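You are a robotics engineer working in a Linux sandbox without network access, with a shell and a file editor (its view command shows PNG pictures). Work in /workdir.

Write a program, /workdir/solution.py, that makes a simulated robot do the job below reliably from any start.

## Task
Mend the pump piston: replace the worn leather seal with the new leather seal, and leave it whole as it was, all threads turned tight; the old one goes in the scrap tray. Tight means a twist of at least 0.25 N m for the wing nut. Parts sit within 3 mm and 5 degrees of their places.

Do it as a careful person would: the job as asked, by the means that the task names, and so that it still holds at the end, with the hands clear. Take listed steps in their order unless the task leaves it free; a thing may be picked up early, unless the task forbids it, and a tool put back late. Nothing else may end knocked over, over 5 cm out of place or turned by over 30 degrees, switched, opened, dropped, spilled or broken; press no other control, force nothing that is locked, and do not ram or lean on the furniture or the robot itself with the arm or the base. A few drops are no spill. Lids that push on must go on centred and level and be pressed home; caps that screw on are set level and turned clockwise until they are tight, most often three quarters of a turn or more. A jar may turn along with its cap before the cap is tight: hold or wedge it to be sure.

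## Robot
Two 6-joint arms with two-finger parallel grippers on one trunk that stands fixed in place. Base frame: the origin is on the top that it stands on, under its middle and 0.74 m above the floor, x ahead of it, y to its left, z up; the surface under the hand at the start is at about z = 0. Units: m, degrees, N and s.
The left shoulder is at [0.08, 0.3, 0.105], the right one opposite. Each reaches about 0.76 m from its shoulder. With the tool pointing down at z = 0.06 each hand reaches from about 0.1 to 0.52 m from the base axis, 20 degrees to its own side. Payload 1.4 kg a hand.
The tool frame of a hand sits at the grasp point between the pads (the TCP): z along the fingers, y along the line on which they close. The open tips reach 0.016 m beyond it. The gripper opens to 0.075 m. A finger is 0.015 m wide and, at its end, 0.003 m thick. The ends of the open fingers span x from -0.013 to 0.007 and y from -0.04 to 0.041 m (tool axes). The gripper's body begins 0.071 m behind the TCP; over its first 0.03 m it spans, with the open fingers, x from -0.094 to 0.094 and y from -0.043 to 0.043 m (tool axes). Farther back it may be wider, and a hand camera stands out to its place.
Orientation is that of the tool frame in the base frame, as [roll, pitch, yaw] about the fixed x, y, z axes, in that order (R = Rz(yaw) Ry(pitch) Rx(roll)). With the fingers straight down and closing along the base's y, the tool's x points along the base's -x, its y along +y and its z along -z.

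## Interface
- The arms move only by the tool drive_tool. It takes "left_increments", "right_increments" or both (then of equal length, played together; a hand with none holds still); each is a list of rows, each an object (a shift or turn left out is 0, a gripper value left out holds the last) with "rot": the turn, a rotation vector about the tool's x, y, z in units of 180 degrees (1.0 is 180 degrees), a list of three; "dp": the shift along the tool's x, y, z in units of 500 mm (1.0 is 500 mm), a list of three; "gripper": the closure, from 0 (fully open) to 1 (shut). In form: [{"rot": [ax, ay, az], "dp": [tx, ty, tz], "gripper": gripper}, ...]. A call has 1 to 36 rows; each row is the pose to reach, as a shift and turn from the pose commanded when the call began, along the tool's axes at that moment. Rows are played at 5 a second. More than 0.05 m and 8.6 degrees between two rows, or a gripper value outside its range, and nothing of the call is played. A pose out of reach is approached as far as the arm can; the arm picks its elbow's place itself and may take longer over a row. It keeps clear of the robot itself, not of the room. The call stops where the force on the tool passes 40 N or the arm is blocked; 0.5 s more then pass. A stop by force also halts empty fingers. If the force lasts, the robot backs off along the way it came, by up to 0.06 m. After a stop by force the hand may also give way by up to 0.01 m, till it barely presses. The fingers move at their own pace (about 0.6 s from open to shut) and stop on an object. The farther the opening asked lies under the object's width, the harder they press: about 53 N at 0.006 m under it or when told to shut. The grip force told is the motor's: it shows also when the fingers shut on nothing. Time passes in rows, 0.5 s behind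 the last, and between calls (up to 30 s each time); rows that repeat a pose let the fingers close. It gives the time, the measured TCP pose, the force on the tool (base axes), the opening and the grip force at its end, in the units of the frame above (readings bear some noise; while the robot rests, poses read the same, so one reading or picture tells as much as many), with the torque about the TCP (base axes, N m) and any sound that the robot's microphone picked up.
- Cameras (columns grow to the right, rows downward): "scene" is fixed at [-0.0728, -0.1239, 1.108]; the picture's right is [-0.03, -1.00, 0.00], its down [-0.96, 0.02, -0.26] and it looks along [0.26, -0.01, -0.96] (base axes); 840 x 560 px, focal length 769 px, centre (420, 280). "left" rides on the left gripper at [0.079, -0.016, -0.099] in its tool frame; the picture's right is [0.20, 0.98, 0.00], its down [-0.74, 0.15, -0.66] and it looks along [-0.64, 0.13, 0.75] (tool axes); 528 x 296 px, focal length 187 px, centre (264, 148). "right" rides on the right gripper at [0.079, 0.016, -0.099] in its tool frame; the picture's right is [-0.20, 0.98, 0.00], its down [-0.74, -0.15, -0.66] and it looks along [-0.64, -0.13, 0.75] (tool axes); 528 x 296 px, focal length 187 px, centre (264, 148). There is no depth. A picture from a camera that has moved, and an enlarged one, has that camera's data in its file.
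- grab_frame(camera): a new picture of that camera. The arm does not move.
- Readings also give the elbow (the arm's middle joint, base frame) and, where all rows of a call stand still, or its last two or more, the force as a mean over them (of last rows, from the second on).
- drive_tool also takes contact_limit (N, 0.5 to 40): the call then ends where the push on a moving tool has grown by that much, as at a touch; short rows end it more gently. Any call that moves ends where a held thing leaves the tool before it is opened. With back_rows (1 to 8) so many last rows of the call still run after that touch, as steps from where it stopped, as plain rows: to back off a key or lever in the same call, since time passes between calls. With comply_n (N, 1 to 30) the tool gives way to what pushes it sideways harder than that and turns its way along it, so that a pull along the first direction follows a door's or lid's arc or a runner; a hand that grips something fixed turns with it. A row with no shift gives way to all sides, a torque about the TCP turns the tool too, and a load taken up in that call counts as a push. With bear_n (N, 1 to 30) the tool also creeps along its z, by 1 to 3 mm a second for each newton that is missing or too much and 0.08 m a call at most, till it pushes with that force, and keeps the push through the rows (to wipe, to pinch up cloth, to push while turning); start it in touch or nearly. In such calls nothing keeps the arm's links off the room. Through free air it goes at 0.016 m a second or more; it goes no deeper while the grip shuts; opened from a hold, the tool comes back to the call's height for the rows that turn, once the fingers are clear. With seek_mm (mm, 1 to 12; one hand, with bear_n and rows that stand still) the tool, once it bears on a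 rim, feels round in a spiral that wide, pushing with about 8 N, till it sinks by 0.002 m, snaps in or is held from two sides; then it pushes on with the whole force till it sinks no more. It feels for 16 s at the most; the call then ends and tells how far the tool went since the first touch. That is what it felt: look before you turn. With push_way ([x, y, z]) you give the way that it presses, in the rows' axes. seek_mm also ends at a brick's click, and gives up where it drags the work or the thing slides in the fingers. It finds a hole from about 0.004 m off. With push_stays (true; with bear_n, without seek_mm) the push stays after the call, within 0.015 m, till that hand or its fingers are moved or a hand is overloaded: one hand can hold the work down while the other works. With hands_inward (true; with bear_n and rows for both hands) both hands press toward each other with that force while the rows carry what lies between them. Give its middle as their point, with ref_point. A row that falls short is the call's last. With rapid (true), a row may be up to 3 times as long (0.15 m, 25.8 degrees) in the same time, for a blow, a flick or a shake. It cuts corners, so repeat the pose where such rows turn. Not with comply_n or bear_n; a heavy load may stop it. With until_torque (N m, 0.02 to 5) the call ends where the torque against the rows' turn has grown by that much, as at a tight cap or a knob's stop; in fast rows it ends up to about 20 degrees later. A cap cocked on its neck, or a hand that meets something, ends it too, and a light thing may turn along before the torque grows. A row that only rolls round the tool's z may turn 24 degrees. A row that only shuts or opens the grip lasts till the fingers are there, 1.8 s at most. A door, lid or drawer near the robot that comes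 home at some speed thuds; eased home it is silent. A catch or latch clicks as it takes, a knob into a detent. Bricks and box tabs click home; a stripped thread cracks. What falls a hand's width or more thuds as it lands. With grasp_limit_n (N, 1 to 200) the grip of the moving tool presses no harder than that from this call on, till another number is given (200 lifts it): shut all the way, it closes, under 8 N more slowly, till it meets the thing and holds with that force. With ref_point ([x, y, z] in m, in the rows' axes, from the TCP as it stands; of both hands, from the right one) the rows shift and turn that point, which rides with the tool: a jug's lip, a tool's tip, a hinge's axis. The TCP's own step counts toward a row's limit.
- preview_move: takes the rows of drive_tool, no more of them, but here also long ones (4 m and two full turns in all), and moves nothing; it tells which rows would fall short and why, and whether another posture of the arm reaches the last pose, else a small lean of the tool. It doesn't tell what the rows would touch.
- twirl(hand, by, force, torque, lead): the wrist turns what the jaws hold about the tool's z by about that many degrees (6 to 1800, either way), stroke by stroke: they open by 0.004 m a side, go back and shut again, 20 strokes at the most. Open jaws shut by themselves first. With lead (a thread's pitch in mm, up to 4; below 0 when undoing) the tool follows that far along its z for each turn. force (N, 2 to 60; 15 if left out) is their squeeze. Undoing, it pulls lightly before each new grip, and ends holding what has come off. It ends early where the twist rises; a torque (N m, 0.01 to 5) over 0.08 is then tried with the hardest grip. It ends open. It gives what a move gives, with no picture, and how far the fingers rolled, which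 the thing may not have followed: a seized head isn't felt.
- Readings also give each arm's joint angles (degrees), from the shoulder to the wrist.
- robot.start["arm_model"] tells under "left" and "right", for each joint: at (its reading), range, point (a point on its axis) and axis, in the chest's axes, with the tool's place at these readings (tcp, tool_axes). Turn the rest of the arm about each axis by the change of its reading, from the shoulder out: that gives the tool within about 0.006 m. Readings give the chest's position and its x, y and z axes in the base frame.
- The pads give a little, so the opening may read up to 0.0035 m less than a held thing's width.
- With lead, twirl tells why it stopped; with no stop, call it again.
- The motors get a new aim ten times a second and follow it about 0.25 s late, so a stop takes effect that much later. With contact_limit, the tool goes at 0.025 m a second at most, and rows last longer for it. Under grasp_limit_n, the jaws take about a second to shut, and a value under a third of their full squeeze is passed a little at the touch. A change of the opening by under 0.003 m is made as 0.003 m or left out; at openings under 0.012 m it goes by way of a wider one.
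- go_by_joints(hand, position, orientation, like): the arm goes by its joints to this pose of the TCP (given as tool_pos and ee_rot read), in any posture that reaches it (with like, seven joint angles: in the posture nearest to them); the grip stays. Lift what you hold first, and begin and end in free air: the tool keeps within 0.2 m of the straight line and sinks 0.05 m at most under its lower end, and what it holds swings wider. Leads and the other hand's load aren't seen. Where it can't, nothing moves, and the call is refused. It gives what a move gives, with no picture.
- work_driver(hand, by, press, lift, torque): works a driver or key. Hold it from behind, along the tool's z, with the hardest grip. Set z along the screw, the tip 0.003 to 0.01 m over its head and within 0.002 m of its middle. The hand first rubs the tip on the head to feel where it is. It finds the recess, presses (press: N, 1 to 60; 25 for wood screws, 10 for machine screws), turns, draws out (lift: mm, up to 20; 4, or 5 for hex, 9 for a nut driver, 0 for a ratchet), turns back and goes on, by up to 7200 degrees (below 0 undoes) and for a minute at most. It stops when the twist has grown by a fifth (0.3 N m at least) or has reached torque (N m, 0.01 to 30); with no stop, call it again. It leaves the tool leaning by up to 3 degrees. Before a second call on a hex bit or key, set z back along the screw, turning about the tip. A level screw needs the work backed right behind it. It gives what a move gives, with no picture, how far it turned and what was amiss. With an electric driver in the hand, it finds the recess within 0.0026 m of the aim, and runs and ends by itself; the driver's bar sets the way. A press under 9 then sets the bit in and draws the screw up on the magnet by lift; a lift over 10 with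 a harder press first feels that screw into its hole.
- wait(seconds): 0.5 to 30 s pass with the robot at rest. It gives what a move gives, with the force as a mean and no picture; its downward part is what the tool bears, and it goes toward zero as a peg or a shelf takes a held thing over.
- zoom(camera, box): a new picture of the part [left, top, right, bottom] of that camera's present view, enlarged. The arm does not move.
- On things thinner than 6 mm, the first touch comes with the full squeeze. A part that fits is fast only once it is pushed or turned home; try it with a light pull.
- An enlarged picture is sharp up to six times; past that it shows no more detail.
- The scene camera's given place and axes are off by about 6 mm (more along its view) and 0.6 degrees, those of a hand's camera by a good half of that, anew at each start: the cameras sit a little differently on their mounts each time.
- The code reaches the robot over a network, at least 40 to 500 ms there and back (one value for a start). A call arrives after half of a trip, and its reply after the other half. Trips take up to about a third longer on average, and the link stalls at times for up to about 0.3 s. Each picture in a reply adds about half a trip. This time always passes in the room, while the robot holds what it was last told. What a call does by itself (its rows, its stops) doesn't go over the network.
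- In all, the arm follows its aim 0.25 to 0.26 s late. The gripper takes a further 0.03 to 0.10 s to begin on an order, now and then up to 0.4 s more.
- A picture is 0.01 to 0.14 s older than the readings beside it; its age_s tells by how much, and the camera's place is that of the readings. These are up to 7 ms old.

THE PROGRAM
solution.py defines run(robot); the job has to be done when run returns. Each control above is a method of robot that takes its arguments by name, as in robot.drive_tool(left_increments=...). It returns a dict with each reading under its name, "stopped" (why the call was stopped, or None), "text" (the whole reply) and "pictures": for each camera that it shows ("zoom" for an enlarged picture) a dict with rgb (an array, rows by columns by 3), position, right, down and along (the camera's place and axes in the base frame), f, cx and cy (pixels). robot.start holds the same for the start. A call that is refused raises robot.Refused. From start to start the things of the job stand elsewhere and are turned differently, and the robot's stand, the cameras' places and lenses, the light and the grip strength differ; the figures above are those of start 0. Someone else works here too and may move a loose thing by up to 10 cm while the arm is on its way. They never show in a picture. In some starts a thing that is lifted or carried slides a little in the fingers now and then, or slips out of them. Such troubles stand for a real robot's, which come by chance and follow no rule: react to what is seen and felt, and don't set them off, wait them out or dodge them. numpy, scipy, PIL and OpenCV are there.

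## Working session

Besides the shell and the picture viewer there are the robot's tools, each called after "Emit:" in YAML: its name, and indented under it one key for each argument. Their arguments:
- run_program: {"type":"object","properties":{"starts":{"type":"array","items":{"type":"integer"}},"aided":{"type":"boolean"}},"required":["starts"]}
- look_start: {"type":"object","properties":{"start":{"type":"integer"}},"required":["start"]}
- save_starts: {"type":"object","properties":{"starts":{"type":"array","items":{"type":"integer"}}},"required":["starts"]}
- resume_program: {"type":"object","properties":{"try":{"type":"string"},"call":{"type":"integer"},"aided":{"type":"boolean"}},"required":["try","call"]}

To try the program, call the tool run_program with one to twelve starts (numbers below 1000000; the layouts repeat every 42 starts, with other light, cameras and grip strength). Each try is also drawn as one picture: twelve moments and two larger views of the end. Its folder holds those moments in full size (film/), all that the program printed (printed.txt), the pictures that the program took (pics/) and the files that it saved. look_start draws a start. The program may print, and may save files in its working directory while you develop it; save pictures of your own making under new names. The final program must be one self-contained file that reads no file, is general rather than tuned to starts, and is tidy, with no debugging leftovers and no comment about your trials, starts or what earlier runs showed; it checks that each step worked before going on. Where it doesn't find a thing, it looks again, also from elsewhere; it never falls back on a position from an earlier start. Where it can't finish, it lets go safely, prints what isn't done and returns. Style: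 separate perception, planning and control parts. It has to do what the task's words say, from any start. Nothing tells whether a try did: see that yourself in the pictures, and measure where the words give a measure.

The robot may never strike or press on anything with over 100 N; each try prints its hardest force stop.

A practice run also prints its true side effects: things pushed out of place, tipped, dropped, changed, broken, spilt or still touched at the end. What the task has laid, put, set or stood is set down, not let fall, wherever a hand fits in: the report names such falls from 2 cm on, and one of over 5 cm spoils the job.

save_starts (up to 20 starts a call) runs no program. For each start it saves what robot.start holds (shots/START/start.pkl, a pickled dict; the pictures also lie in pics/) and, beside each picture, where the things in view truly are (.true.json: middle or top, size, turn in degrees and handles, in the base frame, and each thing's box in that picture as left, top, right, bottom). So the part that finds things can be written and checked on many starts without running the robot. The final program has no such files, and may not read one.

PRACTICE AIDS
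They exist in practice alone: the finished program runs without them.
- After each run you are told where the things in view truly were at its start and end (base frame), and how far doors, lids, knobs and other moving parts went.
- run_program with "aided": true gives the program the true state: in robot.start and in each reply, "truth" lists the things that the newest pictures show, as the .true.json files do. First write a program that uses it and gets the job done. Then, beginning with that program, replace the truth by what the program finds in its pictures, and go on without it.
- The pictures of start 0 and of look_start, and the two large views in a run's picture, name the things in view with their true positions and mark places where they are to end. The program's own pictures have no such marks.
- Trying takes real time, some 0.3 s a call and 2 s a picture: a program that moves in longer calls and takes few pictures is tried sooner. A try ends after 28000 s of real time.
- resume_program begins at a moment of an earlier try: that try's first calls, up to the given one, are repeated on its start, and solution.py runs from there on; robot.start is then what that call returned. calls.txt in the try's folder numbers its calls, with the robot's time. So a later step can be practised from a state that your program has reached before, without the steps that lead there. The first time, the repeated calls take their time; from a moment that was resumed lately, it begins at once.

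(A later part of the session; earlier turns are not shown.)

```bash
cd /workdir && ls && wc -l src/*.py && cat dev/x3.py && cat dev/harness.py && ls runs | tail -20
```

```text
build.sh
dev
mont.py
pics
runs
shots
solution.py
src
start0
summ.py
view
   14 src/00_head.py
   90 src/10_geometry.py
  107 src/20_kinematics.py
  158 src/30_shapes.py
  169 src/40_things.py
   48 src/45_hand.py
  190 src/50_view.py
  123 src/55_finding.py
  258 src/60_planning.py
  189 src/70_control.py
  335 src/80_skills.py
  154 src/85_nut.py
  316 src/90_job.py
 2151 total
def _topple(job, part, by, pitch):
    form = next(t for t in job.bench.poses if upright(t) is part)
    tilt = getattr(form, 'tilt', 0); lie = getattr(form, 'lie', np.eye(4))
    hand = job.call(job.fitter); arm = hand.arm
    hand.take(form, grip_of(form, pitch * DEG))
    arm.part = toppled(part, tilt + by); arm.grip = arm.grip @ lie @ inverse(arm.part.lie)
    arm.part.width = form.width
    job.attempt(job.park, hand)
    arm_part = toppled(part, tilt + by); arm_part.width = 2 * part.radius
def _settle(job):
    job.moves.clear()
    for _ in range(6):
        step = job.next_step()
        if step[0].__name__ != 'g' or not (job.bench.lost or any(isinstance(t, Toppled) for t in job.bench.poses) or any(h.arm.part for h in job.hands)): break
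        if not job.attempt(step[0], *step[1]):
            for h in job.hands:
                if not h.stowed: job.attempt(h.retreat)
    log('STATE', [_fmt(t) for t in job.bench.poses])
def experiment(job, robot):
    for h in job.hands: h.arm.readings = robot.start; h.arm.command = None
    log('TOPPLE follower'); _topple(job, FOLLOWER, -80, -32); _settle(job)
    log('TOPPLE nut'); _topple(job, NUT, -70, -28); _settle(job)
    log('TOPPLE spacer'); _topple(job, SPACER, -75, -30); _settle(job)


# ---- development harness
import pickle as _pk, time as _time, os as _os, json as _json, glob as _glob, io as _io
np.set_printoptions(precision=2, suppress=True, linewidth=200)
_LOG = open('log.txt', 'w'); _S = dict(clock=0, calls=0, pic=0, depth=0, fits=[], job=None, robot=None)
def log(*a): print('%5.1f #%-3d' % (_S['clock'], _S['calls']) + '  ' * _S['depth'], *a, file=_LOG, flush=True)
class _Spy:
    def __init__(s, r): s.r = r; s.start = r.start; s.Refused = r.Refused
    def __getattr__(s, n):
        f = getattr(s.r, n)
        def g(**k):
            try: r = f(**k)
            except s.Refused as e:
                _S['calls'] += 1; log('REFUSED', n, e); raise
            _S['calls'] += 1; _S['clock'] = r.get('clock', _S['clock'])
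            x = [l for l in r['text'].split('\n') if l and not l.startswith(('clock', 'left_', 'right_', 'chest ', 'left joints allow', 'right joints allow'))]
            if n in ('drive_tool', 'go_by_joints', 'wait') and (x or r['stopped']): log('!!', n, r['stopped'] if str(r['stopped']) not in r['text'] else '', ' | '.join(x)[:400])
            return r
        return g
def _name(shape):
    for t in (PISTON, TRAY, LEAFLET, NEW_SEAL, FOLLOWER, SPACER, NUT):
        if t.shape is shape: return t.name.split()[-1]
    if isinstance(shape, Group) and len(shape.members) == 1 and shape.members[0][0] is not PISTON.shape: return _name(shape.members[0][0]) + '@%.0f' % (angle_between(shape.members[0][1][:3, 2], UP) / DEG)
    return 'stack' if isinstance(shape, Group) and shape.members[0][0] is PISTON.shape else 'fingers'
_match = match; _IMS = {}
def match(view, shape, guesses, spread, cover=Shape(), *a, **k):
    m = _match(view, shape, guesses, spread, cover, *a, **k)
    if not hasattr(view, 'tag'): view.tag = _S['calls']
    if view.tag not in _IMS:
        _IMS.clear(); _IMS[view.tag] = cv2.resize(view.rgb, None, fx=2, fy=2)[..., ::-1].copy(); cv2.imwrite('raw%03d.png' % view.tag, view.rgb[..., ::-1], [cv2.IMWRITE_PNG_COMPRESSION, 1])
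    im = _IMS[view.tag]
    col = (255, 255, 0) if m.support > 0.4 else (0, 0, 255)
    for u in view.project(edges_in_sight(view, shape, m.pose, cover)[0]) * 2: cv2.circle(im, tuple(int(x) for x in np.round((u - 0.5) * 16)), 13, col, -1, cv2.LINE_AA, 4)
    cv2.imwrite('fit%03d.jpg' % view.tag, im)
    g = min(guesses, key=lambda g: np.linalg.norm(difference(m.pose, g) * [1, 1, 1, .03, .03, .03]))
    log('match', _name(shape), 'pic', view.tag, 'sup %.2f seen %.2f' % (m.support, m.seen), 'at', (m.pose[:3, 3] * 1e3).round(1), 'd', (difference(m.pose, g) * ([1e3] * 3 + [57.3] * 3)).round(1))
    _S['fits'].append(dict(tag=view.tag, name=_name(shape), pose=m.pose, guess=g, cam=view.pose, f=view.focal, c=view.centre, support=m.support, tools=[(h.arm.side, h.arm.pose, h.arm.gap, h.arm.part and h.arm.part.name, h.arm.grip) for h in _S['job'].hands], poses={t.name: p for t, p in _S['job'].bench.poses.items()}))
    return m
def _fmt(x):
    if isinstance(x, Thing): return x.name + ('@%d' % x.tilt if isinstance(x, Toppled) else '')
    if isinstance(x, Hand): return x.arm.side
    if isinstance(x, Station): return 'St%s' % (x.position * 1e3).round(0)
    if isinstance(x, np.ndarray): return str(((x[:3, 3] if x.shape == (4, 4) else x) * 1e3).round(1)) if x.shape in ((4, 4), (3,)) else '.'
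    if isinstance(x, (tuple, list)): return '(' + ' '.join(map(_fmt, x[:4])) + ')'
    if isinstance(x, float): return '%.3f' % x
    return str(x) if isinstance(x, (int, str, bool, type(None), np.bool_)) else '.'
def _trace(cls, names, after=None):
    for n in names:
        if not hasattr(cls, n): continue
        def wrap_(f, n=n):
            def g(self, *a, **k):
                if after is None: log(n, *map(_fmt, a))
                _S['depth'] += 1; c0 = _S['calls']
                try: r = f(self, *a, **k)
                except Exception as e:
                    _S['depth'] -= 1
                    if not getattr(e, 'told', 0): e.told = 1; log('SETBACK in', n, e)
                    raise
                _S['depth'] -= 1
                if after: log(n, after(self, r, *a, **k))
                elif r is not None: log('->', _fmt(r))
                return r
            return g
        setattr(cls, n, wrap_(getattr(cls, n)))
_ft = lambda s: 'F%s Tz %.2f gap %.1f/%.0f' % (np.round(s.reading('force')), s.reading('ft_torque')[2], s.gap * 1e3, s.reading('grasp_force'))
_trace(Arm, ['glide'], lambda s, r, path, *a, **k: '%s n%d err %s q %s at %s %s' % (s.side[0], len(path), (difference(s.pose, s.model.pose(path[-1]))[:3] * 1e3).round(1), ((s.joints - path[-1]) / DEG).round(1), (s.pose[:3, 3] * 1e3).round(0), _ft(s)))
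_trace(Arm, ['trim'], lambda s, r, p, t, tol: '%s err %s' % (np.linalg.norm((apply(s.pose, p) - t) * [1, 1, .5]) < tol, ((apply(s.pose, p) - t) * 1e3).round(1)))
_trace(Arm, ['set_gap', 'shut'], lambda s, r, *a, **k: _ft(s))
_trace(Hand, ['see_held'], lambda s, r, *a, **k: '%s grip %s tilt %.1f at %s' % (r, (s.arm.grip[:3, 3] * 1e3).round(1), angle_between(s.arm.load_pose[:3, 2], UP) / DEG, (s.arm.load_pose[:3, 3] * 1e3).round(1)))
_trace(NutTurner, ['look'], lambda s, r, *a, **k: 'foot %s height %.2f yaw %.1f hand %.1f' % ((s.foot * 1e3).round(1), s.height * 1e3, (s.yaw - s.middle) / DEG, (s.hand_yaw() - s.middle) / DEG))
_wrench = NutTurner.wrench
def _w(s, twist):
    seq, play = [], s.arm.play
    def p(*a, **k):
        r = play(*a, **k); seq.append('%.0f:%.2f' % ((s.hand_yaw() - s.middle) / DEG, -s.arm.pose[:3, 2] @ s.arm.reading('ft_torque'))); return r
    s.arm.play = p
    try: return _wrench(s, twist)
    finally: del s.arm.play; log('twists', *seq[:3], '..', *seq[3:][-12:])
NutTurner.wrench = _w
_quiet = ('see_held', 'obstacles', 'check', 'holds', 'travel', 'slide', 'piston_picture', 'station_of', 'rod_station', 'backed_off', 'swing', 'view_from_above', 'see_rod', 'heading_at', 'see_on_rod', 'stack_up', 'call', 'next_step', 'work', 'parking_stations', 'pose_at', 'hand_yaw', 'look', 'seize', 'stroke', 'see_rod_and_held', 'clear_of', 'attempt', 'outlooks', 'scene_picture', 'clear_view', 'fold', 'note_turn', 'locate_rod', 'count_move', 'best_at_nut')
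for _c in (Hand, Job, NutTurner): _trace(_c, [n for n in vars(_c) if not n.startswith('_') and callable(getattr(_c, n)) and n not in _quiet and (_c, n) != (NutTurner, 'let_go')])
_G = globals()
class _P(_pk.Pickler):
    def persistent_id(s, o):
        if isinstance(o, _Spy): return 'robot'
        if o is _S['robot'].Refused: return 'refused'
        if isinstance(o, type) and _G.get(o.__name__) is o and o.__module__ == __name__: return o.__name__
        if isinstance(o, Toppled): return (s.persistent_id(o.part), o.tilt)
        if isinstance(o, Thing): return next(k for k, v in _G.items() if v is o and k.isupper())
class _U(_pk.Unpickler):
    def persistent_load(s, i): return _S['robot'] if i == 'robot' else _S['robot'].Refused if i == 'refused' else toppled(_G[i[0]], i[1]) if isinstance(i, tuple) else _G[i]
View.__getstate__ = lambda s: {k: v for k, v in s.__dict__.items() if k not in ('edge_maps', 'tints', 'smooth', 'maps')}
def _set(s, d): s.__dict__.update(d); s.maps = {}; s.smooth = cv2.GaussianBlur(s.rgb.astype(np.float32), (0, 0), 0.7)
View.__setstate__ = _set
def checkpoint():
    with open('state%03d.pkl' % _S['calls'], 'wb') as f: _P(f).dump(_S['job'])
    _pk.dump(_S['fits'], open('fits.pkl', 'wb'))
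_next = Job.next_step
def _step(self):
    _S['job'] = self; checkpoint(); return _next(self)
Job.next_step = _step
_run = run
def run(robot):
    t = _time.time(); _S['robot'] = spy = _Spy(robot)
    try:
        if robot.start.get('clock', 1) > 0:
            path = open('/workdir/dev/resume.txt').read().strip()
            _S['job'] = job = _U(open('/workdir/runs/' + path, 'rb')).load(); _S['calls'] = int(path[-7:-4]); _S['clock'] = robot.start.get('clock', 0)
            _G.get('experiment', lambda job, robot: job.work())(job, spy)
        else: _run(spy)
    finally:
        _pk.dump(_S['fits'], open('fits.pkl', 'wb')); log('end; real %.0f cpu %.0f' % (_time.time() - t, _time.process_time()))
        for h in _S['job'].hands: log(h.arm.side, 'errors', h.arm.model.errors / h.arm.model.SPREAD, 'lead', (h.arm.lead / DEG).ravel(), 'break', (h.arm.breakaway / DEG)[:, [1, 3, 4]].ravel())
019_start16
019_start17
019_start18
019_start19
019_start2
019_start20
019_start3
019_start4
020_start21
020_start22
020_start23
020_start24
020_start25
020_start26
020_start27
020_start29
020_start30
020_start31
020_start32
020_start33
```

```bash
cd /workdir && cat src/00_head.py src/10_geometry.py src/20_kinematics.py src/30_shapes.py src/40_things.py
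```

```text
"""Mend the pump piston: swap the worn leather seal for the new one."""

import copy
import itertools
from collections import Counter
from dataclasses import dataclass
from functools import cache, cached_property

import cv2
import numpy as np
from scipy.optimize import least_squares
from scipy.spatial import ConvexHull
from scipy.spatial.transform import Rotation

# ======================================================================== geometry

MM = 1e-3
DEG = np.pi / 180
UP = np.array([0.0, 0.0, 1.0])


def unit(v):
    v = np.asarray(v, float)
    return v / np.maximum(np.linalg.norm(v, axis=-1, keepdims=True), 1e-12)


def turn(rotvec):
    return cv2.Rodrigues(np.asarray(rotvec, float).reshape(3, 1))[0]


def turn_z(angle):
    return turn([0.0, 0.0, angle])


def rotvec_of(rotation):
    return Rotation.from_matrix(rotation).as_rotvec()


def rotvec_near(rotation, previous):
    """A rotation vector that goes on from a previous one, past a half turn if need be."""
    rotvec = rotvec_of(rotation)
    return min(rotvec, rotvec - 2 * np.pi * unit(rotvec), key=lambda r: np.linalg.norm(r - previous))


def nearest_rotation(matrix):
    u, _, vt = np.linalg.svd(matrix)
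    return u @ vt


def turn_between(a, b):
    """The shortest rotation that takes the direction a to the direction b."""
    a, b = unit(a), unit(b)
    axis = np.cross(a, b)
    if np.linalg.norm(axis) < 1e-9:
        axis = np.cross(a, [1.0, 0.0, 0.0] if abs(a[0]) < 0.9 else [0.0, 1.0, 0.0])
        return np.eye(3) if a @ b > 0 else turn(unit(axis) * np.pi)
    return turn(unit(axis) * np.arctan2(np.linalg.norm(axis), a @ b))


def angle_between(a, b):
    return float(np.arccos(np.clip(unit(a) @ unit(b), -1.0, 1.0)))


def wrap(angle, period=2 * np.pi):
    return (angle + period / 2) % period - period / 2


def frame(rotation=None, position=(0.0, 0.0, 0.0)):
    pose = np.eye(4)
    if rotation is not None:
        pose[:3, :3] = rotation
    pose[:3, 3] = position
    return pose


def inverse(pose):
    return frame(pose[:3, :3].T, -pose[:3, :3].T @ pose[:3, 3])


def apply(pose, points):
    return np.asarray(points, float) @ pose[:3, :3].T + pose[:3, 3]


def shifted(pose, shift):
    return frame(pose[:3, :3], pose[:3, 3] + np.asarray(shift, float))


def difference(pose, reference):
    """Shift and rotation vector, in the outer frame's axes, from reference to pose."""
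    return np.r_[pose[:3, 3] - reference[:3, 3], rotvec_of(pose[:3, :3] @ reference[:3, :3].T)]


def displaced(pose, change):
    return frame(turn(change[3:]) @ pose[:3, :3], pose[:3, 3] + change[:3])


def heading(vector):
    return float(np.arctan2(vector[1], vector[0]))


def along(angle):
    return np.array([np.cos(angle), np.sin(angle), 0.0])


class Chain:
    """Forward and inverse kinematics of one arm, in the terms of its readings."""

    JOINTS = [0, 1, 3, 4, 5, 6]
    LEAST_ELBOW_BEND = 20 * DEG

    def __init__(self, start, side):
        model = start["arm_model"][side]
        chest = np.array(start["chest position"])
        self.rest = np.radians(model["at"])[self.JOINTS]
        self.limits = np.radians(model["range"])[self.JOINTS]
        self.limits[2, 0] = self.LEAST_ELBOW_BEND
        self.points = np.array(model["point"])[self.JOINTS] + chest
        self.axes = unit(np.array(model["axis"])[self.JOINTS])
        self.tool = frame(nearest_rotation(np.array(model["tool_axes"]).T), model["tcp"] + chest)
        self.base = self.points[0]
        out = unit(np.cross(self.axes[1], UP))
        wrist = self.points[5] + self.axes[5] * ((self.points[4] - self.points[5]) @ self.axes[5])
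        self.wrist = apply(inverse(self.tool), wrist)
        corners = [complex((p - self.base) @ out, p[2]) for p in (*self.points[1:4], wrist)]
        self.shoulder = corners[0]
        self.links = np.diff(corners)
        self.heading = heading(out)

    def walk(self, joints):
        """The tool's pose, and each joint's point and axis."""
        rotation, shift = np.eye(3), np.zeros(3)
        points, axes = [], []
        for point, axis, change in zip(self.points, self.axes, joints - self.rest):
            points.append(rotation @ point + shift)
            axes.append(rotation @ axis)
            rotation = rotation @ turn(axis * change)
            shift = points[-1] - rotation @ point
        return frame(rotation, shift) @ self.tool, np.array(points), np.array(axes)

    def pose(self, joints):
        return self.walk(joints)[0]

    def jacobian(self, joints):
        pose, points, axes = self.walk(joints)
        return np.vstack([np.cross(axes, pose[:3, 3] - points).T, axes.T])

    def joints(self, pose):
        """The elbow-up joint angles for a pose, or None where the links are too short."""
        pointing = pose[:3, 2]
        wrist = apply(pose, self.wrist)
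        bearing = heading(wrist - self.base)
        out = along(bearing)
        hand = complex(pointing @ out, pointing[2])
        upper, fore, drop = np.abs(self.links)
        span = complex((wrist - self.base) @ out, wrist[2]) - drop * hand / abs(hand) - self.shoulder
        cosine = (upper ** 2 + abs(span) ** 2 - fore ** 2) / (2 * upper * abs(span))
        if abs(cosine) > 0.998:
            return None
        elbow = upper * span / abs(span) * np.exp(1j * np.arccos(cosine))
        pitches = np.angle(self.links / np.array([elbow, span - elbow, hand]))
        change = np.zeros(6)
        change[0] = wrap(bearing - self.heading) * np.sign(self.axes[0, 2])
        change[1:4] = np.diff(np.r_[0.0, pitches])
        left = (turn(self.axes[0] * change[0]) @ turn(self.axes[1] * pitches[2])).T
        left = left @ pose[:3, :3] @ self.tool[:3, :3].T
        lean, roll = self.axes[4], self.axes[5]
        change[4] = np.arctan2(np.cross(roll, left @ roll) @ lean, roll @ left @ roll)
        change[5] = rotvec_of(turn(-lean * change[4]) @ left) @ roll
        return self.rest + change

    def room(self, joints):
        """How far the joint that is nearest to an end of its range stays from it."""
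        if joints is None:
            return -np.inf
        return float(min((joints - self.limits[:, 0]).min(), (self.limits[:, 1] - joints).min()))


class Calibration:
    """Where the tool truly is at given joint readings, learnt from sightings of a known thing.

    Its errors are the joints' zeros, a shift of the arm's base, and a shift and turn of the tool."""

    SPREAD = np.r_[[2 * DEG] * 6, 15 * MM, 15 * MM, 5 * MM, [3 * MM] * 3, [0.4 * DEG] * 3]
    NOISE = np.r_[[0.8 * MM] * 3, [0.25 * DEG] * 3]

    def __init__(self, chain):
        self.chain = chain
        self.errors = np.zeros(15)
        self.sightings = []

    def pose(self, joints, errors=None):
        errors = self.errors if errors is None else errors
        tool = self.chain.pose(joints + errors[:6]) @ displaced(np.eye(4), errors[9:])
        return shifted(tool, errors[6:9])

    def joints(self, pose):
        flange = shifted(pose, -self.errors[6:9]) @ inverse(displaced(np.eye(4), self.errors[9:]))
        joints = self.chain.joints(flange)
        return None if joints is None else joints - self.errors[:6]

    def learn(self, joints, seen_from_tool, true_pose):
        self.sightings.append((joints, seen_from_tool, true_pose))

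        def misfit(scaled):
            misses = [difference(self.pose(angles, scaled * self.SPREAD) @ seen, true) / self.NOISE
                      for angles, seen, true in self.sightings]
            return np.concatenate([*misses, scaled])

        scaled = least_squares(misfit, self.errors / self.SPREAD, loss="soft_l1", f_scale=2, max_nfev=12).x
        self.errors = scaled * self.SPREAD


# ======================================================================== shapes
# A shape tells where its edges lie for an eye, which points it hides from that eye and how far
# points stay from it. Shapes are given in mm and answer in m.

SKIN = 0.25 * MM


def circle(radius, height):
    count = int(np.clip(2 * np.pi * radius / (2.5 * MM), 16, 60))
    angles = (np.arange(count) + 0.5) * 2 * np.pi / count
    cos, sin = np.cos(angles), np.sin(angles)
    return np.c_[radius * cos, radius * sin, np.full(count, height)], np.c_[-sin, cos, 0 * sin]


def segment(start, end):
    count = int(np.clip(np.linalg.norm(end - start) / (2.5 * MM), 2, 30))
    shares = (np.arange(count)[:, None] + 1) / (count + 1)
    return start + (end - start) * shares, np.tile(unit(end - start), (count, 1))


class Shape:
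    def edges(self, eye):
        return []

    def hides(self, points, eye):
        return np.zeros(len(points), bool)

    def distance(self, points):
        return np.full(len(points), np.inf)

    def outline(self, eye):
        """Points and tangents of the edges that the shape itself leaves in sight."""
        points, tangents = (np.vstack(column) for column in zip(*self.edges(eye)))
        seen = ~self.hides(points, eye)
        return points[seen], tangents[seen]


class Wire(Shape):
    """Edges along a row of corners."""

    def __init__(self, corners):
        corners = np.array(corners, float) * MM
        self.segments = [segment(a, b) for a, b in zip(corners, corners[1:])]

    def edges(self, eye):
        return self.segments


class Tube(Shape):
    """An upright ring or cylinder, whose radii are smaller by taper at its foot."""

    def __init__(self, inner, outer, low, high, taper=0.0):
        self.inner, self.outer, self.low, self.high = np.array([inner, outer, low, high]) * MM
        self.foot = self.outer - taper * MM
        self.slope = taper / (high - low)
        self.rings = [circle(self.outer, self.high), circle(self.foot, self.low)]
        if inner:
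            self.rings.append(circle(self.inner, self.high))

    def edges(self, eye):
        grazing = (self.foot + self.slope * (eye[2] - self.low)) / max(np.hypot(*eye[:2]), MM)
        if abs(grazing) >= 1:
            return self.rings
        sides = [along(heading(eye) + sign * np.arccos(grazing)) for sign in (1, -1)]
        return self.rings + [segment(side * self.foot + UP * self.low,
                                     side * self.outer + UP * self.high) for side in sides]

    def hides(self, points, eye):
        rays = eye - points
        rise = np.where(np.abs(rays[:, 2]) < 1e-9, 1e-9, rays[:, 2])
        bounds = (np.array([[self.low + SKIN], [self.high - SKIN]]) - points[:, 2]) / rise
        enter, leave = np.maximum(bounds.min(0), 0), np.minimum(bounds.max(0), 1)
        nearest = -(points * rays)[:, :2].sum(1) / np.maximum((rays[:, :2] ** 2).sum(1), 1e-12)
        stops = points + rays * np.array([enter, np.clip(nearest, enter, leave), leave])[..., None]
        radii = np.hypot(stops[..., 0], stops[..., 1]) + self.slope * (self.high - stops[..., 2])
        return (leave > enter) & (radii.min(0) < self.outer - SKIN) & (radii.max(0) > self.inner + SKIN)

    def distance(self, points):
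        beside = np.hypot(points[:, 0], points[:, 1]) - self.outer
        beyond = np.maximum(self.low - points[:, 2], points[:, 2] - self.high)
        return np.maximum(beside, beyond)


class Block(Shape):
    """The convex hull of some corners. It has no edges to look for."""

    def __init__(self, corners):
        planes = ConvexHull(np.array(corners, float) * MM).equations
        self.planes = np.unique(planes.round(7), axis=0)

    def heights(self, points):
        return points @ self.planes[:, :3].T + self.planes[:, 3]

    def hides(self, points, eye):
        near, far = self.heights(points) + SKIN, self.heights(eye) + SKIN
        crossing = near / np.where(np.abs(near - far) < 1e-12, 1e-12, near - far)
        enter = np.where(near > far, crossing, 0).max(1, initial=0)
        leave = np.where(near <= far, crossing, 1).min(1, initial=1)
        return enter < leave

    def distance(self, points):
        return self.heights(points).max(1)


def box(xs, ys, zs):
    return Block(list(itertools.product(xs, ys, zs)))


class Slab(Block):
    """A flat box with rounded edges, of which only the silhouette shows."""

    def __init__(self, half_x, half_y, height, rounding, corner=0.0):
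        self.rounding, self.corner = rounding * MM, corner * MM
        self.half = np.array([half_x, half_y, height / 2]) * MM - self.rounding
        self.middle = UP * height / 2 * MM
        super().__init__((self.middle + self.half * list(itertools.product((-1, 1), repeat=3))) / MM)

    def edges(self, eye):
        found = []
        for length, side, level in itertools.product((0, 1), (-1, 1), (-1, 1)):
            way = np.eye(3)[length]
            outward = np.eye(3)[1 - length] * side + UP * level
            centre = self.middle + self.half * outward
            sight = (eye - centre) * (1 - way)
            across = unit(np.cross(way, sight))
            normal = unit(across * np.sign(across @ outward) + sight * self.rounding / (sight @ sight))
            if (normal * outward).min() >= 0:
                centre, half = centre + normal * self.rounding, way * (self.half - self.corner)
                found.append(segment(centre - half, centre + half))
        return found

    def distance(self, points):
        return super().distance(points) - self.rounding


class Group(Shape):
    """Shapes that belong together, each given alone or with its pose."""

    def __init__(self, members):
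        self.members = [m if isinstance(m, tuple) else (m, np.eye(4)) for m in members]

    def edges(self, eye):
        return [(apply(pose, points), tangents @ pose[:3, :3].T) for shape, pose in self.members
                for points, tangents in shape.edges(apply(inverse(pose), eye))]

    def hides(self, points, eye):
        hidden = super().hides(points, eye)
        for shape, pose in self.members:
            hidden |= shape.hides(apply(inverse(pose), points), apply(inverse(pose), eye))
        return hidden

    def distance(self, points):
        least = super().distance(points)
        for shape, pose in self.members:
            least = np.minimum(least, shape.distance(apply(inverse(pose), points)))
        return least


# ======================================================================== the things

@dataclass(frozen=True)
class Colour:
    """Called with a view, it tells from 0 to 1 how much each pixel shows this colour."""

    tint: tuple
    spread: tuple

    def __call__(self, view):
        return 1 / (1 + (np.square((view.tints - self.tint) / self.spread).sum(2) / 4) ** 2)


GREEN = Colour((0.0, 0.0, 0.0), (0.04, 0.06, 0.5))
BLACK = Colour((0.12, 0.13, -0.5), (0.04, 0.06, 0.3))
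WHITE = Colour((0.16, 0.09, 0.55), (0.05, 0.08, 0.25))
BROWN = Colour((0.26, -0.05, -0.53), (0.06, 0.08, 0.3))
BRASS = Colour((0.39, -0.55, -0.3), (0.12, 0.22, 0.6))
TAN = Colour((0.47, -0.26, 0.05), (0.08, 0.11, 0.3))
RED = Colour((1.05, 0.0, -0.35), (0.25, 0.18, 0.4))


def ground(view):
    """The table, or the tray's floor."""
    return np.maximum(GREEN(view), RED(view))


def polish(view):
    """Bright steel mirrors what is around it, and shows only by its many edges."""
    return np.clip(cv2.GaussianBlur(np.max(view.edge_maps, axis=0), (0, 0), 2.5) / 2 - 0.25, 0, 1)


@dataclass(eq=False)
class Thing:
    """probes are colours, each with the points where it should show. symmetry is the turn after
    which the thing looks the same, 0 if it is round. grid is the step of a search for it."""

    name: str
    shape: Shape
    probes: list
    symmetry: float
    grid: float


@dataclass(eq=False)
class Part(Thing):
    """A thing that goes on the rod. seat is the height of its foot there, width is what the jaws
    close on, tips is how high over its foot they end, and squeeze is their force. waist is the
    height at which it is widest, and rests are the tilts, in degrees, at which it lies if it topples."""

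    radius: float
    seat: float
    width: float
    tips: float
    opening: float
    squeeze: float
    waist: float
    rests: tuple


@dataclass(eq=False)
class Toppled(Part):
    """A part that lies tilted on the table, as a thing of its own. lie is the part's pose in it."""

    part: Part
    tilt: int
    lie: np.ndarray


def upright(thing):
    return thing.part if isinstance(thing, Toppled) else thing


def edge_points(thing):
    return np.vstack([points for points, _ in thing.shape.edges(UP)])


@cache
def toppled(part, tilt):
    """A part tilted about its y axis. It is gripped along that axis, across its waist."""
    lie = frame(turn([0, tilt * DEG, 0])) @ frame(None, -UP * part.waist)
    height = -apply(lie, edge_points(part))[:, 2].min()
    lie = shifted(lie, UP * height)
    changes = dict(shape=Group([(part.shape, lie)]), symmetry=2 * np.pi if tilt % 180 else part.symmetry,
                   width=2 * part.radius, tips=max(height - 7 * MM, 2 * MM), opening=OPEN)
    return Toppled(**(vars(part) | changes), part=part, tilt=tilt, lie=lie)


def lattice(xs, ys, zs):
    return np.array(list(itertools.product(xs, ys, zs)), float) * MM


def rounds(*radii_and_heights):
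    return np.array([(along(angle) * radius + UP * height) * MM for radius, height in radii_and_heights
                     for angle in np.arange(10) * np.pi / 5])


def border(half_x, half_y, height):
    return np.vstack([lattice((-half_x, half_x), np.linspace(-0.7, 0.7, 4) * half_y, [height]),
                      lattice(np.linspace(-0.7, 0.7, 4) * half_x, (-half_y, half_y), [height])])


def bolt_head(x, y):
    rim = [(x + 5.9 * np.cos(a), y + 5.9 * np.sin(a)) for a in np.arange(7) * np.pi / 3]
    return Group([Wire([(*corner, 14) for corner in rim]),
                  Block([(*corner, z) for corner in rim for z in (10, 14)])])


def wing(side):
    profile = [(9, 1.3), (15.9, 3.3), (24.2, 13.3), (24, 19.2), (21.1, 23), (13.4, 21.4), (9.4, 13.2)]
    faces = [[(x, side * y, z) for y, z in profile] for x in (-1.9, 1.9)]
    return Group([Block(faces[0] + faces[1]), Wire(faces[0]), Wire(faces[1])])


def on_board(shares, ys):
    """Points on the leaflet's sloping face, by their share of its height."""
    return np.array([(-96 + 136 * share, y, 265 * share) for share in shares for y in ys])


OPEN = 75 * MM
ROD_TOP = 127 * MM
THREAD_LEAD = 1.5 * MM
TRAY_FLOOR = 4 * MM

PISTON = Thing("piston", Group([
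    Slab(45, 65, 10, 3), *(bolt_head(x, y) for x in (-32, 32) for y in (-52, 52)),
    box((-26, 26), (-29, 29), (10, 37)), Tube(0, 5, 30, 126), Tube(0, 4, 126, 127),
    Tube(0, 28, 46, 52), Tube(0, 17.7, 52, 65), Tube(0, 28, 65, 72)]),
    [(BLACK, border(37, 57, 8)), (GREEN, border(62, 82, 5)), (BRASS, rounds((20, 80), (27, 60)))],
    symmetry=np.pi, grid=10 * MM)

TRAY = Thing("scrap tray", Slab(54.3, 65.4, 30, 2.5, corner=10),
             [(RED, np.vstack([border(47, 57, 15), rounds((20, 15))])), (GREEN, border(72, 82, 15))],
             symmetry=np.pi, grid=10 * MM)

TRAY_WALLS = Group([box((side * 50, side * 55), (-65, 65), (0, 30)) for side in (1, -1)]
                   + [box((-55, 55), (side * 60, side * 65), (0, 30)) for side in (1, -1)])

BOARD = on_board((0, 1), (-210, 210))[[0, 1, 3, 2, 0]]
LEAFLET = Thing("leaflet", Group([Wire(BOARD), Block([*BOARD, (96, -210, 0), (96, 210, 0)])]),
                [(WHITE, on_board((0.06, 0.25, 0.5), np.linspace(-195, 195, 10)) * MM),
                 (GREEN, np.vstack([lattice([-115], np.linspace(-200, 200, 10), [0]),
                                    lattice((-85, -55), (-235, 235), [0])]))],
                symmetry=np.pi, grid=20 * MM)

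SEAL_SHAPE = Group([Tube(26.6, 30, 3, 17, taper=1.3), Tube(5.5, 25.5, 0, 4.4)])
WORN_SEAL, NEW_SEAL = (
    Part(name, SEAL_SHAPE, [(colour, rounds((13, 9), (24, 9))), (ground, rounds((42, 9)))], 0, 5 * MM,
         radius=30 * MM, seat=72 * MM, width=60 * MM, tips=4 * MM, opening=OPEN, squeeze=15,
         waist=10 * MM, rests=rests)
    for name, colour, rests in (("worn seal", BROWN, ()), ("new seal", TAN, (85, 180))))

FOLLOWER = Part("follower", Group([Tube(5.5, 24.5, 1.8, 6), Tube(5.5, 12, 6, 26)]),
                [(BRASS, rounds((19, 4), (9, 15))), (ground, rounds((36, 4)))], 0, 5 * MM,
                radius=25 * MM, seat=76 * MM, width=24 * MM, tips=12 * MM, opening=38 * MM, squeeze=40,
                waist=3.5 * MM, rests=(122, 180))

SPACER = Part("spacer", Tube(5.5, 17.2, 0, 12),
              [(WHITE, rounds((12, 9))), (ground, rounds((27, 6)))], 0, 4 * MM,
              radius=17 * MM, seat=102 * MM, width=34 * MM, tips=3 * MM, opening=54 * MM, squeeze=40,
              waist=6 * MM, rests=(90,))

NUT = Part("wing nut", Group([Tube(5, 10, 0, 12), wing(1), wing(-1)]),
           [(polish, np.vstack([rounds((7.5, 8)), lattice([0], (-20, -15, 15, 20), (12, 17))])),
            (GREEN, rounds((36, 8)))], np.pi, 5 * MM,
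           radius=25 * MM, seat=114 * MM, width=49 * MM, tips=6 * MM, opening=70 * MM, squeeze=60,
           waist=16 * MM, rests=(90, 126))
```

```bash
cd /workdir && cat src/45_hand.py src/50_view.py src/55_finding.py
```

```text
# ======================================================================== the hand
# Corners in the tool frame, in mm. A finger's y counts outward from its inner face.

DOWNWARD = np.diag([-1.0, 1.0, -1.0])
PAD = np.array([1.0, 0.0, 11.0]) * MM
KNUCKLE = [(-36, 0, -27), (-36, 12, -27), (10, 0, -27), (10, 14, -27)]
FINGER_TIP = [(7, 0, 15.7), (7, 2.7, 15.7), (-4.5, 0, 15.7), (-4.5, 2.7, 15.7),
              (-18, 0, 0), (-18, 5, 0), (8, 5.2, 0), *KNUCKLE]
FINGER_ROOT = [*KNUCKLE, *itertools.product((-94, 12), (0, 30), (-71, -55))]
FINGER_EDGES = [[(7, 2.7, 15), (7, 5.2, 0), (7, 7.2, -11)], [(7, 0, 15.7), (-4.5, 0, 15.7), (-18, 0, 0)]]
HAND_BODY = [list(itertools.product(*spans)) for spans in (
    ((-94, 8), (-43, 43), (-101, -71)), ((-76, -12), (-32, 32), (-200, -101)),
    ((-12, 94), (-28, 28), (-120, -86)))]


def on_both_fingers(corners, gap):
    return [(np.array(corners, float) + [0, gap / MM / 2, 0]) * [1, side, 1] for side in (1, -1)]


def finger_edges(gap):
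    return Group([Wire(corners) for edge in FINGER_EDGES for corners in on_both_fingers(edge, gap)])


def hand_blocks(gap):
    return [*on_both_fingers(FINGER_TIP, gap), *on_both_fingers(FINGER_ROOT, gap), *HAND_BODY]


def fingers_shape(gap):
    return Group([Block(corners) for corners in hand_blocks(gap)[:5]])


@cache
def hand_points(gap):
    """Points spread through the hand, for telling how near it comes to things."""
    corners = [np.array(block, float) for block in hand_blocks(gap)]
    between = [np.linspace(a, b, int(np.linalg.norm(b - a) / 10) + 2)
               for block in corners for a, b in itertools.combinations(block, 2)]
    points = np.vstack(corners + between)
    return points[np.unique(np.round(points / 14), axis=0, return_index=True)[1]] * MM


def grip_of(part, pitch):
    """The part's pose in the tool frame when it is taken with the fingers leaning by pitch."""
    rotation = turn([0, -pitch, 0]) @ DOWNWARD
    height = part.tips + 6 * MM * abs(np.sin(pitch)) + 4.7 * MM * np.cos(pitch)
    return inverse(frame(rotation, UP * height - rotation @ PAD))


# ======================================================================== perception

class View:
    """A picture, with the pose that its camera is taken to have."""

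    def __init__(self, picture, pose=None):
        self.rgb = np.ascontiguousarray(picture["rgb"])
        self.size = np.array(self.rgb.shape[1::-1])
        self.focal = float(picture["f"])
        self.centre = np.array([picture["cx"], picture["cy"]], float)
        axes = np.column_stack([picture["right"], picture["down"], picture["along"]])
        self.pose = frame(nearest_rotation(axes), picture["position"]) if pose is None else pose
        self.smooth = cv2.GaussianBlur(self.rgb.astype(np.float32), (0, 0), 0.7)
        self.maps = {}

    @property
    def eye(self):
        return self.pose[:3, 3]

    def project(self, points):
        """Pixel coordinates; what lies behind the camera lands far outside the picture."""
        local = apply(inverse(self.pose), points)
        pixels = self.centre + self.focal * local[..., :2] / np.maximum(local[..., 2:], MM)
        return np.where(local[..., 2:] > MM, np.clip(pixels, -1e4, 1e4), -1e4)

    def ray(self, pixel):
        return unit(self.pose[:3, :3] @ np.r_[(pixel - self.centre) / self.focal, 1.0])

    def inside(self, pixels, margin=3):
        return ((pixels > margin) & (pixels < self.size - margin)).all(-1)

    def sample(self, pixels):
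        grid = (pixels - 0.5).astype(np.float32)
        return cv2.remap(self.smooth, grid[..., 0], grid[..., 1], cv2.INTER_LINEAR,
                         borderMode=cv2.BORDER_REPLICATE)

    def normals(self, points, tangents):
        way = unit(self.project(points + 0.1 * MM * tangents) - self.project(points))
        return np.c_[-way[:, 1], way[:, 0]]

    @cached_property
    def edge_maps(self):
        """For twelve directions, how well each pixel shows an edge that faces that way."""
        blurred = cv2.GaussianBlur(self.smooth, (0, 0), 1.0)
        dx, dy = cv2.Sobel(blurred, -1, 1, 0) / 8, cv2.Sobel(blurred, -1, 0, 1) / 8
        slopes = [np.minimum(np.linalg.norm(dx * np.cos(angle) + dy * np.sin(angle), axis=2), 6)
                  for angle in np.arange(12, dtype=np.float32) * np.float32(np.pi / 12)]
        return [slopes[i] - 0.7 * slopes[(i + 6) % 12] for i in range(12)]

    @cached_property
    def tints(self):
        """Each pixel's red-green, blue-green and brightness, as logarithms against the table's."""
        red, green, blue = np.moveaxis(np.log(self.smooth + 4), 2, 0)
        tints = np.dstack([red - green, blue - green, (red + green + blue) / 3])
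        table = (tints[..., 0] < 0.03) & (tints[..., 0] + tints[..., 1] < -0.18)
        return tints - (np.median(tints[table], axis=0) if table.any() else 0.0)

    def likeness(self, colour, points):
        """From 0 to 1, how much each point shows a colour; unknown ones get a middling value."""
        pixels = self.project(points)
        inside = self.inside(pixels, 0)
        columns, rows = np.moveaxis(np.where(inside[..., None], pixels, 0).astype(int), -1, 0)
        if colour not in self.maps:
            self.maps[colour] = colour(self)
        return np.where(inside, self.maps[colour][rows, columns], 0.3)

    def reds(self):
        """The same view with nothing in it but the silhouettes of what is red."""
        view = copy.copy(self)
        view.smooth = np.dstack([np.clip(self.tints[..., 0] - 0.3, 0, 0.45) * 200] * 3).astype(np.float32)
        vars(view).pop("edge_maps", None)
        return view

    def nearest_edges(self, pixels, normals, scale):
        """The offset along each normal to the likeliest edge near by, and its contrast."""
        steps = np.arange(-2 * scale - 3, 2 * scale + 3.01, 0.5)
        line = pixels[:, None] + normals[:, None] * steps[:, None]
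        tangents = np.c_[normals[:, 1], -normals[:, 0]][:, None]
        profile = sum(self.sample(line + tangents * aside) for aside in (-1.5, 0, 1.5)) / 3
        pairs = profile[:, 1:] + profile[:, :-1]
        slope = np.linalg.norm(pairs[:, 2:] - pairs[:, :-2], axis=2) / 2
        before, middle, after = slope[:, :-2], slope[:, 1:-1], slope[:, 2:]
        offsets = steps[2:-3] + 0.25
        merit = np.sqrt(np.minimum(middle, 25)) * np.exp(-0.5 * (offsets / scale) ** 2)
        merit *= (middle >= before) & (middle > after)
        best = np.arange(len(pixels)), merit.argmax(1)
        bend = np.minimum(before[best] - 2 * middle[best] + after[best], -1e-6)
        fine = 0.5 * np.clip(0.5 * (before[best] - after[best]) / bend, -1, 1)
        return offsets[best[1]] + fine, middle[best] * (merit[best] > 0)


class Camera:
    """One of the robot's cameras. Each view gets the pose that the caller takes it to have."""

    def __init__(self, robot, name):
        self.robot, self.name = robot, name
        self.whole = View(robot.start["pictures"][name])

    def picture(self, pose, points=None):
        """A new view, enlarged onto some points where they are given."""
        if points is None:
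            return View(self.robot.grab_frame(camera=self.name)["pictures"][self.name], pose)
        size = self.whole.size
        pixels = np.clip(self.whole.project(apply(self.whole.pose @ inverse(pose), points)), 0, size)
        half = size / 2 * np.clip((np.ptp(pixels, axis=0) / size).max(), 1 / 4, 1)
        middle = np.clip((pixels.min(0) + pixels.max(0)) / 2, half, size - half)
        corners = [int(round(edge)) for edge in (*(middle - half), *(middle + half))]
        picture = self.robot.zoom(camera=self.name, box=corners)["pictures"]["zoom"]
        return View(picture, pose)


@dataclass
class Match:
    pose: np.ndarray
    support: float
    seen: float


def edges_in_sight(view, shape, pose, cover):
    """The outline's points and tangents that should show, and what share of it they are."""
    points, tangents = shape.outline(apply(inverse(pose), view.eye))
    points, tangents = apply(pose, points), tangents @ pose[:3, :3].T
    seen = view.inside(view.project(points)) & ~cover.hides(points, view.eye)
    return points[seen], tangents[seen], float(seen.mean())


def slide(view, shape, pose, cover, reach):
    """Slides the outline over the picture by up to reach pixels; gives the best score and shift."""
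    points, tangents = shape.outline(apply(inverse(pose), view.eye))
    points, tangents = apply(pose, points), tangents @ pose[:3, :3].T
    normals = view.normals(points, tangents)
    facing = np.round(np.arctan2(normals[:, 1], normals[:, 0]) / (np.pi / 12)).astype(int) % 12
    scores = np.zeros((2 * reach + 1, 2 * reach + 1), np.float32)
    seen = ~cover.hides(points, view.eye)
    for corner, index in zip(np.floor(view.project(points[seen])).astype(int) - reach, facing[seen]):
        (left, top), (right, bottom) = np.clip([corner, corner + 2 * reach + 1], 0, view.size)
        if right > left and bottom > top:
            x, y = left - corner[0], top - corner[1]
            patch = view.edge_maps[index][top:bottom, left:right]
            scores[y:y + bottom - top, x:x + right - left] += patch
    row, column = np.unravel_index(scores.argmax(), scores.shape)
    return float(scores.max()), np.array([column, row]) - reach


def align(view, shape, pose, spread, cover, scales=(5, 3.5, 2.5, 2, 1.5, 1.2, 1.2)):
    """Draws the outline onto the picture's edges. spread is how far the pose may well be off."""
    start, stiffness = pose, 1 / np.square(spread)
    support = seen = 0.0
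    for scale in scales:
        points, tangents, seen = edges_in_sight(view, shape, pose, cover)
        if len(points) < 12:
            return Match(pose, 0.0, seen)
        pixels, normals = view.project(points), view.normals(points, tangents)
        offsets, contrast = view.nearest_edges(pixels, normals, scale)
        trust = np.minimum(contrast / 10, 1) * (contrast > 2)
        local = apply(inverse(pose), points)
        for _ in range(4):
            points = apply(pose, local)
            misses = offsets - ((view.project(points) - pixels) * normals).sum(1)
            weights = trust / (1 + (misses / (0.4 * scale)) ** 2)
            ahead = apply(inverse(view.pose), points)
            pull = np.c_[normals, -(normals * ahead[:, :2]).sum(1) / ahead[:, 2]]
            pull = pull * view.focal / ahead[:, 2:] @ view.pose[:3, :3].T
            jacobian = np.c_[pull, np.cross(points - pose[:3, 3], pull)]
            pose = displaced(pose, np.linalg.solve(
                jacobian.T * weights @ jacobian + np.diag(stiffness),
                jacobian.T * weights @ misses - stiffness * difference(pose, start)))
        support = float(np.mean(np.clip(contrast / 3 - 1, 0, 1) * np.exp(-(misses / 0.8) ** 4)))
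    return Match(pose, support, seen)


def match(view, shape, guesses, spread, cover=Shape(), reach=15 * MM, swing=False):
    """Fits a shape near the best of some guessed poses. With swing, the guesses are off because
    the camera points another way than it is taken to; else the thing itself stands elsewhere."""
    tried = []
    for pose in guesses:
        middle = apply(pose, shape.outline(apply(inverse(pose), view.eye))[0].mean(0))
        sight, pixel = middle - view.eye, view.project(middle)
        pixels = int(min(reach * view.focal / np.linalg.norm(sight), 150)) + 1
        score, shift = slide(view, shape, pose, cover, pixels)
        ray = view.ray(pixel + shift)
        if swing:
            pose = frame(turn_between(sight, ray), view.eye) @ shifted(pose, -view.eye)
        elif abs(ray[2]) > 0.1:
            pose = shifted(pose, ray * sight[2] / ray[2] - sight)
        tried.append((score, pose))
    tried.sort(key=lambda entry: -entry[0])
    return max((align(view, shape, pose, spread, cover) for _, pose in tried[:3]),
               key=lambda found: found.support)


LEAST_SUPPORT, CLEAR_SUPPORT = 0.45, 0.75
ON_TABLE = np.r_[20 * MM, 20 * MM, 3 * MM, 0.8 * DEG, 0.8 * DEG, 15 * DEG]


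def spread_of(thing, spread):
    """Keeps a round thing from turning about its own axis in a fit."""
    return spread if thing.symmetry else np.r_[spread[:5], 0.01 * DEG]


def turned(pose, angles):
    return [pose @ frame(turn_z(angle * DEG)) for angle in angles]


def surroundings(thing, pose, margin=20 * MM):
    """The corners of a box around a thing, for a view to take in."""
    points = edge_points(thing)
    spans = zip(points.min(0) - margin, points.max(0) + margin)
    return apply(pose, list(itertools.product(*spans)))


def colour_score(view, thing, rotation, positions):
    """How well a thing's colours, and the table around it, show at each of some positions."""
    shares = [view.likeness(colour, positions[:, None] + points @ rotation.T).mean(1)
              for colour, points in thing.probes]
    return np.prod(shares, axis=0) ** (1 / len(shares))


def sweep(view, thing, centre, radius, cover):
    """The likeliest poses of a thing on the table around centre, by colour, the best first."""
    steps = np.arange(-radius, radius + MM, thing.grid)
    spots = np.array(list(itertools.product(steps, steps, [0.0]))) + centre * [1, 1, 0]
    spots = spots[(np.linalg.norm(spots - centre, axis=1) <= radius) & (spots[:, 0] > 0.03)]
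    spots = spots[view.inside(view.project(spots), -60 if thing is LEAFLET else 0)]
    spots = spots[np.linalg.norm(spots - view.eye, axis=1) < 3.2 * MM * view.focal]
    if isinstance(thing, Part):
        spots = spots[~cover.hides(spots + UP * 9 * MM, view.eye)]
    yaws = np.arange(0, thing.symmetry - DEG, 10 * DEG) if thing.symmetry else [0.0]
    scores = np.array([colour_score(view, thing, turn_z(yaw), spots) for yaw in yaws])
    for _ in range(5):
        if scores.max(initial=0) < 0.35:
            break
        yaw, spot = np.unravel_index(scores.argmax(), scores.shape)
        yield frame(turn_z(yaws[yaw]), spots[spot])
        scores[:, np.linalg.norm(spots - spots[spot], axis=1) < 5 * thing.grid] = 0


def fit_on_table(view, thing, guess, cover, shape=None):
    """How well a thing shows about where it is guessed to rest, and its pose there."""
    if thing is TRAY:
        view, groups = view.reds(), [range(-20, 21, 5), range(70, 111, 5)]
    elif isinstance(thing, Part):
        groups = [range(0, int(thing.symmetry / DEG) or 1, 10)]
    else:
        groups = [range(-20, 21, 5)]
    fits = [match(view, shape or thing.shape, turned(guess, turns), spread_of(thing, ON_TABLE), cover,
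                  reach=4 * thing.grid) for turns in groups]
    fit = max(fits, key=lambda found: found.support ** 2 * found.seen)
    return fit.support * min(1.0, 2 * fit.seen), fit.pose


def sight_on_table(view, thing, guess, cover, shape=None):
    """A thing, or the toppled form in which it shows clearly better, with its pose; or None."""
    merit, pose = fit_on_table(view, thing, guess, cover, shape)
    sightings = [(merit, thing, pose)]
    if isinstance(thing, Part) and merit < CLEAR_SUPPORT:
        for form in (toppled(thing, tilt) for tilt in thing.rests):
            merit, pose = fit_on_table(view, form, guess, cover)
            sightings.append((merit - 0.1, form, pose))
    merit, form, pose = max(sightings, key=lambda sighting: sighting[0])
    return (form, pose) if merit > LEAST_SUPPORT else None


def search(picture, thing, centre, radius, cover, shape=None):
    """Looks for a thing's colours around centre, then closely for its shape. Gives what it sights.

    picture gives a view, enlarged onto some points if it is given any."""
    for guess in sweep(picture(), thing, centre, radius, cover):
        sighting = sight_on_table(picture(surroundings(thing, guess, 30 * MM)), thing, guess, cover, shape)
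        if sighting:
            return sighting
    return None


def sight_fingers(view, tool, gap):
    """The true pose of the tool, from its fingertips in a hand's view."""
    sight = unit(tool[:3, 3] - view.eye)
    guesses = [shifted(tool, sight * depth * MM) for depth in range(-12, 13, 4)]
    return match(view, finger_edges(gap), guesses, np.r_[[5 * MM] * 3, [0.01 * DEG] * 3], reach=12 * MM)


def sight_piston(view, shape, expected, cover, rough):
    """The piston in a hand's view. With rough, the arm's own errors are still unknown."""
    if not rough:
        return match(view, shape, [expected], np.r_[[4 * MM] * 3, [0.6 * DEG] * 3], cover, 12 * MM, swing=True)
    sight = unit(expected[:3, 3] - view.eye)
    guesses = [pose for depth in (-30, -15, 0, 15, 30)
               for pose in turned(shifted(expected, sight * depth * MM), (-8, -4, 0, 4, 8))]
    return match(view, shape, guesses, np.r_[[20 * MM] * 3, [5 * DEG] * 3], cover, 55 * MM, swing=True)


def sight_on_rod(view, part, foot, heights, yaws, cover):
    """A part on the rod, whose foot is given, near one of some heights and headings."""
    guesses = [frame(turn_z(yaw), foot + UP * height) for height in heights for yaw in yaws]
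    loose = np.r_[0.7 * MM, 0.7 * MM, 4 * MM, 1 * DEG, 1 * DEG, 10 * DEG]
    fit = match(view, part.shape, guesses, spread_of(part, loose), cover, reach=1 * MM)
    on_axis = frame(turn_z(heading(fit.pose[:3, 0])), np.r_[foot[:2], fit.pose[2, 3]])
    strict = loose * [0.04, 0.04, 1, 0.05, 0.05, 1]
    return Match(align(view, part.shape, on_axis, spread_of(part, strict), cover).pose, fit.support, fit.seen)


def sight_held(view, part, expected, tool, cover):
    """A part in the fingers, which may have slid or swivelled there."""
    pivot = apply(tool, PAD)
    spread = spread_of(part, np.r_[[4 * MM] * 3, [4 * DEG] * 3])
    fit = match(view, part.shape, [expected], spread, cover, reach=5 * MM)
    if fit.support > LEAST_SUPPORT + 0.05:
        return fit
    guesses = [frame(turn(tool[:3, 1] * swivel * DEG), pivot - UP * drop * MM) @ shifted(expected, -pivot)
               for swivel in range(-30, 31, 10) for drop in (-4, 0, 4, 8)]
    return max(fit, match(view, part.shape, guesses, spread, cover, reach=10 * MM), key=lambda m: m.support)
```

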